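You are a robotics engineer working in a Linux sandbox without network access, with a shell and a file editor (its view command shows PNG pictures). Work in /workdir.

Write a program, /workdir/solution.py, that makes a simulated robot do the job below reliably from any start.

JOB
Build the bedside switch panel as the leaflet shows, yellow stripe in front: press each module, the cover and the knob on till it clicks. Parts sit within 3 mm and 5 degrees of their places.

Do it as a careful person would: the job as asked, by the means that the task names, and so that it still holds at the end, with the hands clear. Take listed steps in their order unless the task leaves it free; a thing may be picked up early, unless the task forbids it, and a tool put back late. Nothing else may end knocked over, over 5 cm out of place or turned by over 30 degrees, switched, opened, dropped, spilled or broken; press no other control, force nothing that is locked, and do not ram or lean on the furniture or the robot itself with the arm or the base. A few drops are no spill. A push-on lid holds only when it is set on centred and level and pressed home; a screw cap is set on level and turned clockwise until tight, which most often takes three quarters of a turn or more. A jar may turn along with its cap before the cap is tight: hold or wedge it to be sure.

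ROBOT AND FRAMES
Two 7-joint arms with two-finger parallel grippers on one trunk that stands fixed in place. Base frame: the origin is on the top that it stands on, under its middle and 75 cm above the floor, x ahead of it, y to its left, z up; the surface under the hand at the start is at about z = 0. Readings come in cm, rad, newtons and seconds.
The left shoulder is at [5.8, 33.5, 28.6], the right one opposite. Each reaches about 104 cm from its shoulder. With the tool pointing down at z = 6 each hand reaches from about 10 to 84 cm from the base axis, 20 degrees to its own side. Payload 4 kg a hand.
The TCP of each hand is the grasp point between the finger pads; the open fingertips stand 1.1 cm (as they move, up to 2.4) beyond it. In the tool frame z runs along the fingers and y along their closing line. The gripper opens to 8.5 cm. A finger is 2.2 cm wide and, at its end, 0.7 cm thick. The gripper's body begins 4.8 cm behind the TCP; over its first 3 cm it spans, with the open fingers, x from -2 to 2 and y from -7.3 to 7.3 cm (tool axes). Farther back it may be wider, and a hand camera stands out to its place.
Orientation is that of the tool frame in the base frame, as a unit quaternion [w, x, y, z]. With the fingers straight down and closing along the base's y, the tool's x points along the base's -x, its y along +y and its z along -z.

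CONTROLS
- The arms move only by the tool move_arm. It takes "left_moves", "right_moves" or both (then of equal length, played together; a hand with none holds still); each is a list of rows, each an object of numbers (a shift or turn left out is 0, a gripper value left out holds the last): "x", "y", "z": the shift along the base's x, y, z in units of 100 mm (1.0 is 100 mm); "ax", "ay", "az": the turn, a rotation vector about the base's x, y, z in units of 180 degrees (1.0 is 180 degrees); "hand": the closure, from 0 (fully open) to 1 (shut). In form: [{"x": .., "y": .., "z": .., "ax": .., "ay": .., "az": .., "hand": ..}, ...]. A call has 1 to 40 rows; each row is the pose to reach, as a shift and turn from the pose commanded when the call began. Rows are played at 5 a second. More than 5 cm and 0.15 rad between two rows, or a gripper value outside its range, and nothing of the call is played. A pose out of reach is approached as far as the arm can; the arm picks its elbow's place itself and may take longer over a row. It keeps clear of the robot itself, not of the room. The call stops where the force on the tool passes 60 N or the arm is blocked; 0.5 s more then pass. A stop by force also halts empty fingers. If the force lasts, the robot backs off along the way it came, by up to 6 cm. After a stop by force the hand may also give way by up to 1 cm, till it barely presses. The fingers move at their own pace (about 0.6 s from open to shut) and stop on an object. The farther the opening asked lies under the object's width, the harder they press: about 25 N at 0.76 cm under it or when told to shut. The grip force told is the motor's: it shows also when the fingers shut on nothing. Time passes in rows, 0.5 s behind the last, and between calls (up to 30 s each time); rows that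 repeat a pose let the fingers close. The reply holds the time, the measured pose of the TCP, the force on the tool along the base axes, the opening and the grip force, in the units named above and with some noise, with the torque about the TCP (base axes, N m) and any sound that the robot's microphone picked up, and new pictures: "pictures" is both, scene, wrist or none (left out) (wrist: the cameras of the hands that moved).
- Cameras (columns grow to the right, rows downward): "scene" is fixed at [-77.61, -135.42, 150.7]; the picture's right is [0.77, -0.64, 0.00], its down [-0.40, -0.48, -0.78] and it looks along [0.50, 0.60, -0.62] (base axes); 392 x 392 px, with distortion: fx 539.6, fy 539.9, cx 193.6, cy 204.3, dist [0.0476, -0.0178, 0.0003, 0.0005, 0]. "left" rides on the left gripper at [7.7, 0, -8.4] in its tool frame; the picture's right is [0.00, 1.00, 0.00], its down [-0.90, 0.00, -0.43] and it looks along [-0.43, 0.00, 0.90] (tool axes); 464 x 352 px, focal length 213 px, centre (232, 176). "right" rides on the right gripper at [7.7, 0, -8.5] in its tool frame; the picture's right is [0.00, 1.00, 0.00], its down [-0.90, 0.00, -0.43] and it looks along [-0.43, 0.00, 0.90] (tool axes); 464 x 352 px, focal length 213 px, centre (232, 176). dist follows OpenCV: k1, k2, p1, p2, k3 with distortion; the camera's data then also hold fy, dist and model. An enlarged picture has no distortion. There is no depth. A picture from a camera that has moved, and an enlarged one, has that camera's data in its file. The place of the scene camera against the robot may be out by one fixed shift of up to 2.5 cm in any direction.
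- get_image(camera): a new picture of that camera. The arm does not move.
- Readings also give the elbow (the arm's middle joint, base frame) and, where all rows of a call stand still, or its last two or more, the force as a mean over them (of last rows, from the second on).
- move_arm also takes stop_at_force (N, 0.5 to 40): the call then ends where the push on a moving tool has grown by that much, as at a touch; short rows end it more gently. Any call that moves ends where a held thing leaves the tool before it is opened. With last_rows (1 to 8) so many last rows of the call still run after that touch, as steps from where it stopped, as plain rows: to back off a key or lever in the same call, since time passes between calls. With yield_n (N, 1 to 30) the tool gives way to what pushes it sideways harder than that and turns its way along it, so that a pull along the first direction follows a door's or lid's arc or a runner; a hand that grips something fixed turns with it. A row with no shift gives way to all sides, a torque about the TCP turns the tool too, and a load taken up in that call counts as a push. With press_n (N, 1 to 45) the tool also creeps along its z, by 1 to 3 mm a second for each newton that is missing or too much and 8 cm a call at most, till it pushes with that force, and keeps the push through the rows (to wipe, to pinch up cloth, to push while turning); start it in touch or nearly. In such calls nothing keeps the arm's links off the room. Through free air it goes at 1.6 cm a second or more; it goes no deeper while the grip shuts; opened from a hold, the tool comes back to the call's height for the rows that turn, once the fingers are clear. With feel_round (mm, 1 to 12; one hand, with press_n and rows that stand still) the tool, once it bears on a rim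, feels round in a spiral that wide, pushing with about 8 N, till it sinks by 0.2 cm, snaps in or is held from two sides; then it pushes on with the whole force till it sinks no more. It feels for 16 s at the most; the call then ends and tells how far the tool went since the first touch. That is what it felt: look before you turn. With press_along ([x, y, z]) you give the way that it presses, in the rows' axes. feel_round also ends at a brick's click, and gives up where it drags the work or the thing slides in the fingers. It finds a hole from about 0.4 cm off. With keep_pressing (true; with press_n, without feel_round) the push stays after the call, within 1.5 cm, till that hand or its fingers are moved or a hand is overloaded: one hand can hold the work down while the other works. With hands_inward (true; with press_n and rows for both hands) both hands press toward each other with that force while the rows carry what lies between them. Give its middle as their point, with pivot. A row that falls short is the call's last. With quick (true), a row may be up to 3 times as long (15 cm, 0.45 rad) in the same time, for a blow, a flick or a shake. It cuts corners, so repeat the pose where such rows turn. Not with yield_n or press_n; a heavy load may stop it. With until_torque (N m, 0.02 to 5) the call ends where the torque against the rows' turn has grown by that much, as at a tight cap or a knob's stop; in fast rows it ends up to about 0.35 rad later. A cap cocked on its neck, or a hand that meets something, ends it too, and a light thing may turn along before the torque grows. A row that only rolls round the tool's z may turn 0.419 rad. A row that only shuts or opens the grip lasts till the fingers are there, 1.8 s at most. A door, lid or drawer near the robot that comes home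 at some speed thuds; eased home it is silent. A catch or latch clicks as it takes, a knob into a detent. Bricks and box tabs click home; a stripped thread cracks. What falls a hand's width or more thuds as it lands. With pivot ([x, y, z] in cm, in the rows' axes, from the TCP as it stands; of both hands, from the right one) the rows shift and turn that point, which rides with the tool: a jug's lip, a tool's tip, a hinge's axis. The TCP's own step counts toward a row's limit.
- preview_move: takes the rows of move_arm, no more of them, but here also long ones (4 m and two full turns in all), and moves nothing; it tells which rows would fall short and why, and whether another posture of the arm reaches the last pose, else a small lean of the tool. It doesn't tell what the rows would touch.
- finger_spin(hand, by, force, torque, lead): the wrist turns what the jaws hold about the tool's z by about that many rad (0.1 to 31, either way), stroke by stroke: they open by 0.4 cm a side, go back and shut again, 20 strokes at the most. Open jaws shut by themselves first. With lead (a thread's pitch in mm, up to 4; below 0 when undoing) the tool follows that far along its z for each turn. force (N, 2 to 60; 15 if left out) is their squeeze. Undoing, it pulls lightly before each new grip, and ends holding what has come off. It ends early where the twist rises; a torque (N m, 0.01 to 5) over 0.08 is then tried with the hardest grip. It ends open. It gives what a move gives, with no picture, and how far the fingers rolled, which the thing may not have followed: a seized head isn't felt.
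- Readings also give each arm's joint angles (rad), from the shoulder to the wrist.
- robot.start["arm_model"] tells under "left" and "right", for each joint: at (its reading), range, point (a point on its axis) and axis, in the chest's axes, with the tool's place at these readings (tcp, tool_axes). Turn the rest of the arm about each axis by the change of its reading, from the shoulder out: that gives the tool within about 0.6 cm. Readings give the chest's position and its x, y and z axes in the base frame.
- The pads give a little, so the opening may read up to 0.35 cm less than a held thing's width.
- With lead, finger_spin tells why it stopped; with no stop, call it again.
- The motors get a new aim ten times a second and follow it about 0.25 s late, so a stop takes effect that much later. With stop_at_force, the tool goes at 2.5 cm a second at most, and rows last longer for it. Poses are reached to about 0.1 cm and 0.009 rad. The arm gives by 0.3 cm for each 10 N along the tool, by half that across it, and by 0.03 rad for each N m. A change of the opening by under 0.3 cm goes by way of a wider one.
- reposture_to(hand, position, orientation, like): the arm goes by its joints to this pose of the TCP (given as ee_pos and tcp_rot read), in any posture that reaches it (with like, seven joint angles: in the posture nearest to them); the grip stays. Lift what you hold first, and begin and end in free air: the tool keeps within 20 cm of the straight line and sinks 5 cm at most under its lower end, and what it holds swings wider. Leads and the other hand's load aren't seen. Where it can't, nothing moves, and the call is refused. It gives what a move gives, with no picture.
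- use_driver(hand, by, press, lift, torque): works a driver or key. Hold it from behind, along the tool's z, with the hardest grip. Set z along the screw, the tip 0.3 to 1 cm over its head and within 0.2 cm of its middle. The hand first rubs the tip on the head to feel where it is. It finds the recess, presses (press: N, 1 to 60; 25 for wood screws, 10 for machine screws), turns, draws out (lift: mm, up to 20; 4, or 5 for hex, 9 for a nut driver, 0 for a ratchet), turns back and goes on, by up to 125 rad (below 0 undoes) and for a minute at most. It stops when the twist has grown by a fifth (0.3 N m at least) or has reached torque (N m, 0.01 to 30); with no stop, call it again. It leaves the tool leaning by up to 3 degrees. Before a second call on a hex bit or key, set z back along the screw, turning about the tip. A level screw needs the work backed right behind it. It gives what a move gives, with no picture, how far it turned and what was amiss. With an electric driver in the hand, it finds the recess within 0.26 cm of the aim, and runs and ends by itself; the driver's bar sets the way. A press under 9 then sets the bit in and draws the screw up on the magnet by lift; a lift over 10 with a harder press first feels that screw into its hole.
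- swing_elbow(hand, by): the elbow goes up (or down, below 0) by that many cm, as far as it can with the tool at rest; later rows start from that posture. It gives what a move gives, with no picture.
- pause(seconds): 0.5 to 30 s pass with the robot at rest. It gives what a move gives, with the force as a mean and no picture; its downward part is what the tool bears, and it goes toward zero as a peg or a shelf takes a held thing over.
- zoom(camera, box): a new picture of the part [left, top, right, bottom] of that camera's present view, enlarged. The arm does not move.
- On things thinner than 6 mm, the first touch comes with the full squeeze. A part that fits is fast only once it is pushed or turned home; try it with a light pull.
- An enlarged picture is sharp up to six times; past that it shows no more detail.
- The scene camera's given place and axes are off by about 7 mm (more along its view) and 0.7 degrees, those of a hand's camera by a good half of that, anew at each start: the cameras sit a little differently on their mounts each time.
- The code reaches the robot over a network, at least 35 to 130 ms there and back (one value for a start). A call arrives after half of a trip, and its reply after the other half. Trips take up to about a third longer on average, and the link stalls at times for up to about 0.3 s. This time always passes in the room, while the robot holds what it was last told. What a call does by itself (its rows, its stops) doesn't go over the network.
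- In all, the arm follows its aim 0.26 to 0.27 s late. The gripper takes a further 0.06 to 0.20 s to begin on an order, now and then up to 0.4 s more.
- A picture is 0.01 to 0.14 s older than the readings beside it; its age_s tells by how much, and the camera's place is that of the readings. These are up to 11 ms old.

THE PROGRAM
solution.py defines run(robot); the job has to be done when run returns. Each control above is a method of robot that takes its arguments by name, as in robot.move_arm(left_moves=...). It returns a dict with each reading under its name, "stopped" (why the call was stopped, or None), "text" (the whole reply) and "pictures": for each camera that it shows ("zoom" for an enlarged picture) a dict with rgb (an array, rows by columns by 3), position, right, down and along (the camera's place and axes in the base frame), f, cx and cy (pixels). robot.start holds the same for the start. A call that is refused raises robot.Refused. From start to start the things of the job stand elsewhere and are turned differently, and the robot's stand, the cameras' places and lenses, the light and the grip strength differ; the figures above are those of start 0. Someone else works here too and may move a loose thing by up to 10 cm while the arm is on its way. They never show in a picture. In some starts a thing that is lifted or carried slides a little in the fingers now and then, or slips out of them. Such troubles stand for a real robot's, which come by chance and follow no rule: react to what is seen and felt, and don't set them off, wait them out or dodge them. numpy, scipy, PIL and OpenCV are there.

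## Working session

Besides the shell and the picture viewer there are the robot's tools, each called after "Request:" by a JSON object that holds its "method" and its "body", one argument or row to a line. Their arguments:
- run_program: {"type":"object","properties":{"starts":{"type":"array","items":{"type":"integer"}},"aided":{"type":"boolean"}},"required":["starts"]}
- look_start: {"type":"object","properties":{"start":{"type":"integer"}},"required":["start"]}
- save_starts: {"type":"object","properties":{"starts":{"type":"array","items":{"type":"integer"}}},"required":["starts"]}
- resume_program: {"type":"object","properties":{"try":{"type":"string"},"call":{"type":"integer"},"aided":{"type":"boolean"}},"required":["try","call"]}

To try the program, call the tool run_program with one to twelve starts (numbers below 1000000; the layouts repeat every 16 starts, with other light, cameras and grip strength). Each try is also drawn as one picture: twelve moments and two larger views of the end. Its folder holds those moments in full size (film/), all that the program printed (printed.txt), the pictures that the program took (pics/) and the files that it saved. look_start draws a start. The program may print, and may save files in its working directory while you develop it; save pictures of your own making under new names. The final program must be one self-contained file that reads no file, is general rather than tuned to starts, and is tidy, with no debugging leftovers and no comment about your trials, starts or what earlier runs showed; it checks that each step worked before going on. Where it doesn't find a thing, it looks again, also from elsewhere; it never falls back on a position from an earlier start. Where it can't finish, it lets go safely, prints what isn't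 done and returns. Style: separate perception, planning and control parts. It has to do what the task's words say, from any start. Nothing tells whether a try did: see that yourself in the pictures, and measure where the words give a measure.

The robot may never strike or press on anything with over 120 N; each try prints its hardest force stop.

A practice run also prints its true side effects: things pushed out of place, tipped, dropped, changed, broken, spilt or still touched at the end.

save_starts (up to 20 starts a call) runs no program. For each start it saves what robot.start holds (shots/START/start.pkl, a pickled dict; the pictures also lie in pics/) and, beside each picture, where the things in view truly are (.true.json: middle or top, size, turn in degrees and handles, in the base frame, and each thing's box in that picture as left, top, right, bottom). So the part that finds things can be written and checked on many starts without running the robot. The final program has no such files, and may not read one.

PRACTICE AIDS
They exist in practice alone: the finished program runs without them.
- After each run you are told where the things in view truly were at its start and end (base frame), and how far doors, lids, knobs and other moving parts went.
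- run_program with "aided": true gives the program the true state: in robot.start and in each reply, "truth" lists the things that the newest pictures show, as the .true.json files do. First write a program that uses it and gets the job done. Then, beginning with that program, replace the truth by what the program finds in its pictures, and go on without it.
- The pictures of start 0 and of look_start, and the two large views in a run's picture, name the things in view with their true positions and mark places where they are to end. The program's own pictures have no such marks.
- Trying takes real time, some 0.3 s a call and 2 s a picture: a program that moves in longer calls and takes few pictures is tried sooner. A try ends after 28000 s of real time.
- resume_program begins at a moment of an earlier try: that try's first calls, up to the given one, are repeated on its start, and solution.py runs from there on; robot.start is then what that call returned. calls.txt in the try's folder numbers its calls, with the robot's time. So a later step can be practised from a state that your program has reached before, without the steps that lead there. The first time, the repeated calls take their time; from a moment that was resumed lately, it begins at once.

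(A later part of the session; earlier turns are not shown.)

```bash
cd /workdir; wc -l solution.py src/*; ls runs/009_start0 runs/009_start0/film; cat > dev/show.py <<'E'
import sys, pickle, numpy as np
def load(run):
    import glob, cv2
    d=glob.glob(f'/workdir/runs/{int(run):03d}_*')[0]
    log=pickle.load(open(d+'/log.pkl','rb'))
    for _,_,r in log[1:]:
        for p in r.get('pictures',{}).values():
            if 'png' in p: p['rgb']=cv2.imdecode(p['png'],1)
    return log
if __name__=='__main__':
    log=load(sys.argv[1]); a,b=int(sys.argv[2]),int(sys.argv[3])
    for n,(name,kw,r) in list(enumerate(log))[a:b+1]:
        s='left' if ('left_moves' in kw or kw.get('hand')=='left' or kw.get('camera')=='left') else 'right'
        o={k:v for k,v in kw.items() if 'moves' not in k and k not in('box','hand','camera')}
        rows=kw.get(s+'_moves',[])
        if name=='zoom':
            print(n,'zoom',s,'f',r['pictures']['zoom']['f'],[(t['name'][:9],t['centre'],t['yaw'],t['tilt']) for t in r.get('truth',[]) if any(t['name'].endswith(k) for k in('module','frame','cover plate','fan knob'))] if len(sys.argv)>4 else '')
        else:
            print(n,name[:5],s[0],len(rows),o or '',r.get('time_s'),r.get(s+'_ee_pos'),'F',r.get(s+'_wrist_force'),'gap',r.get(s+'_finger_gap'),r.get(s+'_grip_force'),*(['q',r.get(s+'_joint angles'),r.get(s+'_elbow')] if len(sys.argv)>5 else []),r.get('heard') or '',(r.get('stopped') or '')[:70])
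E
python3 dev/show.py 9 1 50 t q | cut -c1-250
```

```text
  1170 solution.py
   105 src/10_geometry.py
   237 src/20_kit.py
   258 src/30_perception.py
   222 src/40_planning.py
    78 src/50_control.py
   222 src/60_job.py
  2292 total
runs/009_start0:
calls.txt
film
film.png
log.pkl
pics
printed.txt
solution.py

runs/009_start0/film:
00_0s.png
01_8s.png
02_22s.png
03_27s.png
04_46s.png
05_53s.png
06_68s.png
07_74s.png
08_102s.png
09_122s.png
10_137s.png
11_142s.png
1 move_ l 4  1.8 [49.35, 22.64, 33.98] F [-0.2, 0.4, -0.3] gap 8.51 0.1 q [-0.449, 0.583, -1.236, 1.335, 0.548, 1.588, 2.424] [25.9, 43.8, 64.23]  
2 move_ r 3  3.0 [43.36, -15.31, 34.1] F [-0.8, 0.0, 0.3] gap 8.5 0.0 q [-0.084, 0.325, -0.738, 1.445, 0.218, 1.454, 2.489] [19.04, -34.88, 68.5]  
3 move_ l 24  8.4 [33.86, 39.06, 44.11] F [-0.5, 0.8, -1.2] gap 8.51 0.1 q [-0.974, -0.059, -0.682, 1.473, -0.04, 1.714, 0.77] [3.66, 30.86, 70.78]  
4 move_ l 8  10.5 [31.14, 42.02, 46.03] F [-0.5, -0.2, -0.1] gap 8.51 0.0 q [-1.129, -0.106, -0.66, 1.442, -0.063, 1.784, 0.461] [3.29, 28.97, 70.49]  
5 move_ r 24  15.9 [32.88, -37.87, 44.04] F [-1.0, 0.6, 0.5] gap 8.5 0.1 q [-0.466, -0.084, -0.246, 1.508, -0.023, 1.719, 0.702] [2.19, -31.71, 70.37]  
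6 move_ r 8  18.1 [31.01, -41.99, 46.06] F [0.0, -0.8, 0.0] gap 8.5 0.2 q [-0.552, -0.096, -0.175, 1.454, -0.014, 1.782, 0.375] [2.25, -31.18, 70.57]  
7 move_ r 15  21.7 [25.05, -17.85, 29.93] F [-1.1, -0.5, 0.5] gap 8.5 0.1 q [-0.436, -0.211, -0.878, 1.99, -0.169, 1.292, -0.38] [-2.72, -29.77, 69.4]  
8 swing r 0 {'by': 40} 23.3 [25.05, -17.87, 29.95] F [0.1, 0.3, -0.4] gap 8.5 0.1 q [-0.051, -0.154, -0.597, 1.995, -0.091, 1.274, -0.515] [-0.91, -33.48, 69.98]  
9 zoom right f 213.0 [('switch fr', [24.6, -0.2, 1.8], -91.0, 0), ('fan modul', [22.0, 22.0, 3.0], -90.0, 0), ('light mod', [31.0, 19.0, 2.6], -90.0, 0), ('light mod', [22.0, 32.0, 2.6], -90.0, 0), ('privacy m', [29.3, 31.0, 2.6], -52.0, 0), ('charge
10 move_ r 15  26.9 [30.82, -42.24, 46.16] F [-0.2, -0.2, 0.3] gap 8.5 0.0 q [-0.272, -0.103, 0.079, 1.459, 0.005, 1.785, 0.344] [1.57, -32.31, 70.49]  
11 move_ l 15  30.5 [25.01, 17.97, 29.99] F [1.0, -0.7, -0.6] gap 8.51 0.1 q [-1.059, -0.569, -1.011, 1.988, -0.475, 1.489, 0.171] [-5.94, 13.19, 63.84]  
12 swing l 0 {'by': 40} 32.5 [25.04, 17.97, 30.01] F [-0.2, 0.7, -0.1] gap 8.51 0.0 q [-0.524, -0.239, -0.918, 1.988, -0.199, 1.304, -0.328] [-3.48, 28.3, 69.06]  
13 zoom left f 213.0 [('switch fr', [24.6, -0.2, 1.8], -91.0, 0), ('fan modul', [22.0, 22.0, 3.0], -90.0, 0), ('light mod', [31.0, 19.0, 2.6], -90.0, 0), ('light mod', [22.0, 32.0, 2.6], -90.0, 0), ('privacy m', [29.3, 31.0, 2.6], -52.0, 0), ('charge
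14 move_ l 19  45.7 [24.78, 2.61, 16.92] F [0.4, 0.4, -0.3] gap 8.51 0.1 q [0.211, 0.571, -1.159, 1.981, 0.628, 1.007, -0.101] [27.98, 29.15, 64.08]  
15 swing l 0 {'by': 40} 48.1 [24.77, 2.61, 16.92] F [0.4, 0.6, 0.3] gap 8.51 0.0 q [0.763, 0.318, -0.318, 1.997, 0.133, 0.845, 0.415] [15.74, 24.63, 68.78]  
16 zoom left f 311.9 [('switch fr', [24.6, -0.2, 1.8], -91.0, 0), ('fan modul', [22.0, 22.0, 3.0], -90.0, 0), ('light mod', [31.0, 19.0, 2.6], -90.0, 0), ('light mod', [22.0, 32.0, 2.6], -90.0, 0), ('privacy m', [29.3, 31.0, 2.6], -52.0, 0), ('charge
17 move_ l 19  52.6 [22.25, 0.06, 17.04] F [-0.2, 0.5, -0.4] gap 8.51 0.0 q [1.131, 0.312, 0.031, 1.974, -0.017, 0.855, -1.093] [12.15, 21.55, 68.8]  
18 zoom left f 364.1 [('switch fr', [24.6, -0.2, 1.8], -91.0, 0), ('fan modul', [22.0, 22.0, 3.0], -90.0, 0), ('light mod', [31.0, 19.0, 2.6], -90.0, 0), ('light mod', [22.0, 32.0, 2.6], -90.0, 0), ('privacy m', [29.3, 31.0, 2.6], -52.0, 0), ('charge
19 move_ l 16  56.5 [23.72, -2.23, 17.08] F [0.3, 0.2, -0.7] gap 8.51 0.1 q [1.314, 0.367, 0.279, 1.897, -0.124, 0.892, -2.105] [10.42, 18.52, 67.71]  
20 zoom left f 306.8 [('switch fr', [24.6, -0.2, 1.8], -91.0, 0), ('fan modul', [22.0, 22.0, 3.0], -90.0, 0), ('light mod', [31.0, 19.0, 2.6], -90.0, 0), ('light mod', [22.0, 32.0, 2.6], -90.0, 0), ('privacy m', [29.3, 31.0, 2.6], -52.0, 0), ('charge
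21 move_ l 22  61.7 [31.04, 41.87, 45.84] F [-0.1, -0.3, 0.4] gap 8.51 0.0 q [1.18, -0.368, 0.979, 1.492, 0.318, 1.845, -0.145] [1.04, 47.04, 67.94]  
22 swing l 0 {'by': 40} 63.2 [31.06, 41.86, 45.84] F [0.2, -0.4, -0.1] gap 8.51 0.1 q [0.873, -0.243, 0.895, 1.491, 0.195, 1.798, 0.052] [0.33, 40.99, 69.27]  
23 move_ r 22  68.3 [23.77, 2.22, 16.81] F [0.5, -0.1, -0.4] gap 8.5 0.2 q [0.71, 0.428, -0.534, 1.878, 0.274, 0.908, -2.51] [19.52, -22.52, 67.03]  
24 zoom right f 305.4 [('switch fr', [24.6, -0.2, 1.8], -91.0, 0), ('fan modul', [22.0, 22.0, 3.0], -90.0, 0), ('light mod', [31.0, 19.0, 2.6], -90.0, 0), ('light mod', [22.0, 32.0, 2.6], -90.0, 0), ('privacy m', [29.3, 31.0, 2.6], -52.0, 0), ('charg
25 move_ r 16  72.1 [21.97, -0.07, 17.05] F [-0.2, 0.4, 0.2] gap 8.5 0.1 q [0.489, 0.447, -0.852, 1.955, 0.422, 0.925, -1.552] [21.85, -25.18, 66.74]  
26 swing r 0 {'by': 40} 73.7 [21.96, -0.07, 17.06] F [0.1, 0.1, -0.5] gap 8.5 0.0 q [0.761, 0.351, -0.459, 1.963, 0.204, 0.869, -1.328] [16.7, -23.43, 68.3]  
27 zoom right f 364.3 [('switch fr', [24.6, -0.2, 1.8], -91.0, 0), ('fan modul', [22.0, 22.0, 3.0], -90.0, 0), ('light mod', [31.0, 19.0, 2.6], -90.0, 0), ('light mod', [22.0, 32.0, 2.6], -90.0, 0), ('privacy m', [29.3, 31.0, 2.6], -52.0, 0), ('charg
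28 move_ r 19  78.2 [24.6, -2.83, 16.99] F [-1.2, -0.6, -0.7] gap 8.5 0.0 q [0.382, 0.414, -0.84, 1.997, 0.398, 0.895, 0.134] [21.7, -27.43, 67.38]  
29 swing r 0 {'by': 40} 80.0 [24.63, -2.86, 16.94] F [0.1, -0.8, 0.7] gap 8.5 0.1 q [0.77, 0.307, -0.309, 2.009, 0.127, 0.838, 0.419] [15.35, -24.36, 68.6]  
30 zoom right f 312.2 [('switch fr', [24.6, -0.2, 1.8], -91.0, 0), ('fan modul', [22.0, 22.0, 3.0], -90.0, 0), ('light mod', [31.0, 19.0, 2.6], -90.0, 0), ('light mod', [22.0, 32.0, 2.6], -90.0, 0), ('privacy m', [29.3, 31.0, 2.6], -52.0, 0), ('charg
31 move_ r 19  84.7 [26.94, -26.47, 30.02] F [-0.3, 0.0, -0.4] gap 8.5 0.1 q [0.354, -0.199, 0.051, 2.056, 0.005, 1.285, -0.302] [-1.41, -36.56, 69.75]  
32 zoom right f 586.8 [('switch fr', [24.6, -0.2, 1.8], -91.0, 0), ('fan modul', [22.0, 22.0, 3.0], -90.0, 0), ('light mod', [31.0, 19.0, 2.6], -90.0, 0), ('light mod', [22.0, 32.0, 2.6], -90.0, 0), ('privacy m', [29.3, 31.0, 2.6], -52.0, 0), ('charg
33 move_ r 13  102.5 [30.88, -41.91, 45.95] F [0.0, 0.1, 0.1] gap 8.5 0.1 q [0.232, -0.131, 0.482, 1.478, 0.059, 1.782, 0.262] [1.05, -34.74, 70.07]  
34 move_ l 13  105.6 [26.83, 25.71, 30.12] F [0.3, 0.5, -0.2] gap 8.51 0.2 q [0.866, -0.23, 0.41, 2.061, 0.098, 1.292, -0.492] [0.24, 40.38, 69.7]  
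35 zoom left f 585.2 [('switch fr', [24.6, -0.2, 1.8], -91.0, 0), ('fan modul', [22.0, 22.0, 3.0], -90.0, 0), ('light mod', [31.0, 19.0, 2.6], -90.0, 0), ('light mod', [22.0, 32.0, 2.6], -90.0, 0), ('privacy m', [29.3, 31.0, 2.6], -52.0, 0), ('charge
36 move_ l 13  121.8 [30.84, 41.74, 46.0] F [-0.3, -0.1, -0.6] gap 8.51 0.0 q [0.838, -0.234, 0.873, 1.487, 0.185, 1.805, 0.066] [0.59, 40.38, 69.46]  
37 swing l 0 {'by': 40} 123.3 [30.87, 41.73, 45.99] F [0.4, 0.6, -0.2] gap 8.51 0.0 q [0.492, -0.162, 0.663, 1.484, 0.105, 1.787, 0.188] [0.58, 36.49, 70.42]  
38 move_ r 24  129.1 [21.96, 21.99, 12.36] F [-0.9, -1.3, 0.0] gap 5.4 0.1 q [1.115, 0.813, -0.337, 1.279, 0.281, 1.093, 0.08] [19.95, -5.84, 57.31]  
39 move_ r 3  130.3 [22.01, 21.98, 12.37] F [-0.2, -0.6, -0.3] gap 5.4 0.0 q [1.112, 0.813, -0.339, 1.281, 0.279, 1.091, 0.084] [20.06, -5.97, 57.78]  
40 zoom right f 973.6 [('switch fr', [24.6, -0.2, 1.8], -91.0, 0), ('fan modul', [22.0, 22.0, 3.0], -90.0, 0), ('light mod', [31.0, 19.0, 2.6], -90.0, 0), ('light mod', [22.0, 32.0, 2.6], -90.0, 0), ('privacy m', [29.3, 31.0, 2.6], -52.0, 0), ('charg
41 move_ r 7  132.3 [22.17, 21.98, 8.12] F [0.5, 0.8, -0.5] gap 5.4 0.0 q [1.114, 0.867, -0.325, 1.323, 0.298, 0.995, 0.079] [20.5, -4.66, 56.2]  
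42 move_ r 3  133.5 [22.1, 22.04, 8.14] F [0.0, -0.6, -0.4] gap 5.4 0.0 q [1.117, 0.862, -0.323, 1.333, 0.302, 0.981, 0.072] [20.4, -4.56, 56.31]  
43 move_ r 3  134.7 [22.06, 22.0, 7.87] F [0.3, 0.4, 0.5] gap 5.4 0.1 q [1.11, 0.862, -0.326, 1.344, 0.298, 0.969, 0.075] [20.7, -4.73, 56.09]  
44 move_ r 10 {'stop_at_force': 5} 137.2 [21.97, 21.92, 5.54] F [0.6, -0.4, 0.7] gap 5.4 0.0 q [1.114, 0.901, -0.319, 1.351, 0.305, 0.932, 0.072] [21.0, -3.76, 55.13]  
45 zoom right f 646.8 [('switch fr', [24.6, -0.2, 1.8], -91.0, 0), ('fan modul', [22.0, 22.0, 3.0], -90.0, 0), ('light mod', [31.0, 19.0, 2.6], -90.0, 0), ('light mod', [22.0, 32.0, 2.6], -90.0, 0), ('privacy m', [29.3, 31.0, 2.6], -52.0, 0), ('charg
46 move_ r 1  138.8 [21.96, 21.98, 5.6] F [0.0, -0.9, 2.7] gap 4.47 24.8 q [1.119, 0.901, -0.316, 1.346, 0.307, 0.939, 0.068] [20.73, -3.58, 54.67]  
47 move_ r 13  141.8 [24.7, 6.22, 11.42] F [1.6, 0.0, 0.0] gap 0.01 18.0 q [0.873, 0.567, -0.363, 1.824, 0.271, 0.796, 0.175] [20.77, -16.31, 64.23]  stopped in row 12 (right hand): the held thing left the tool; the comm
```

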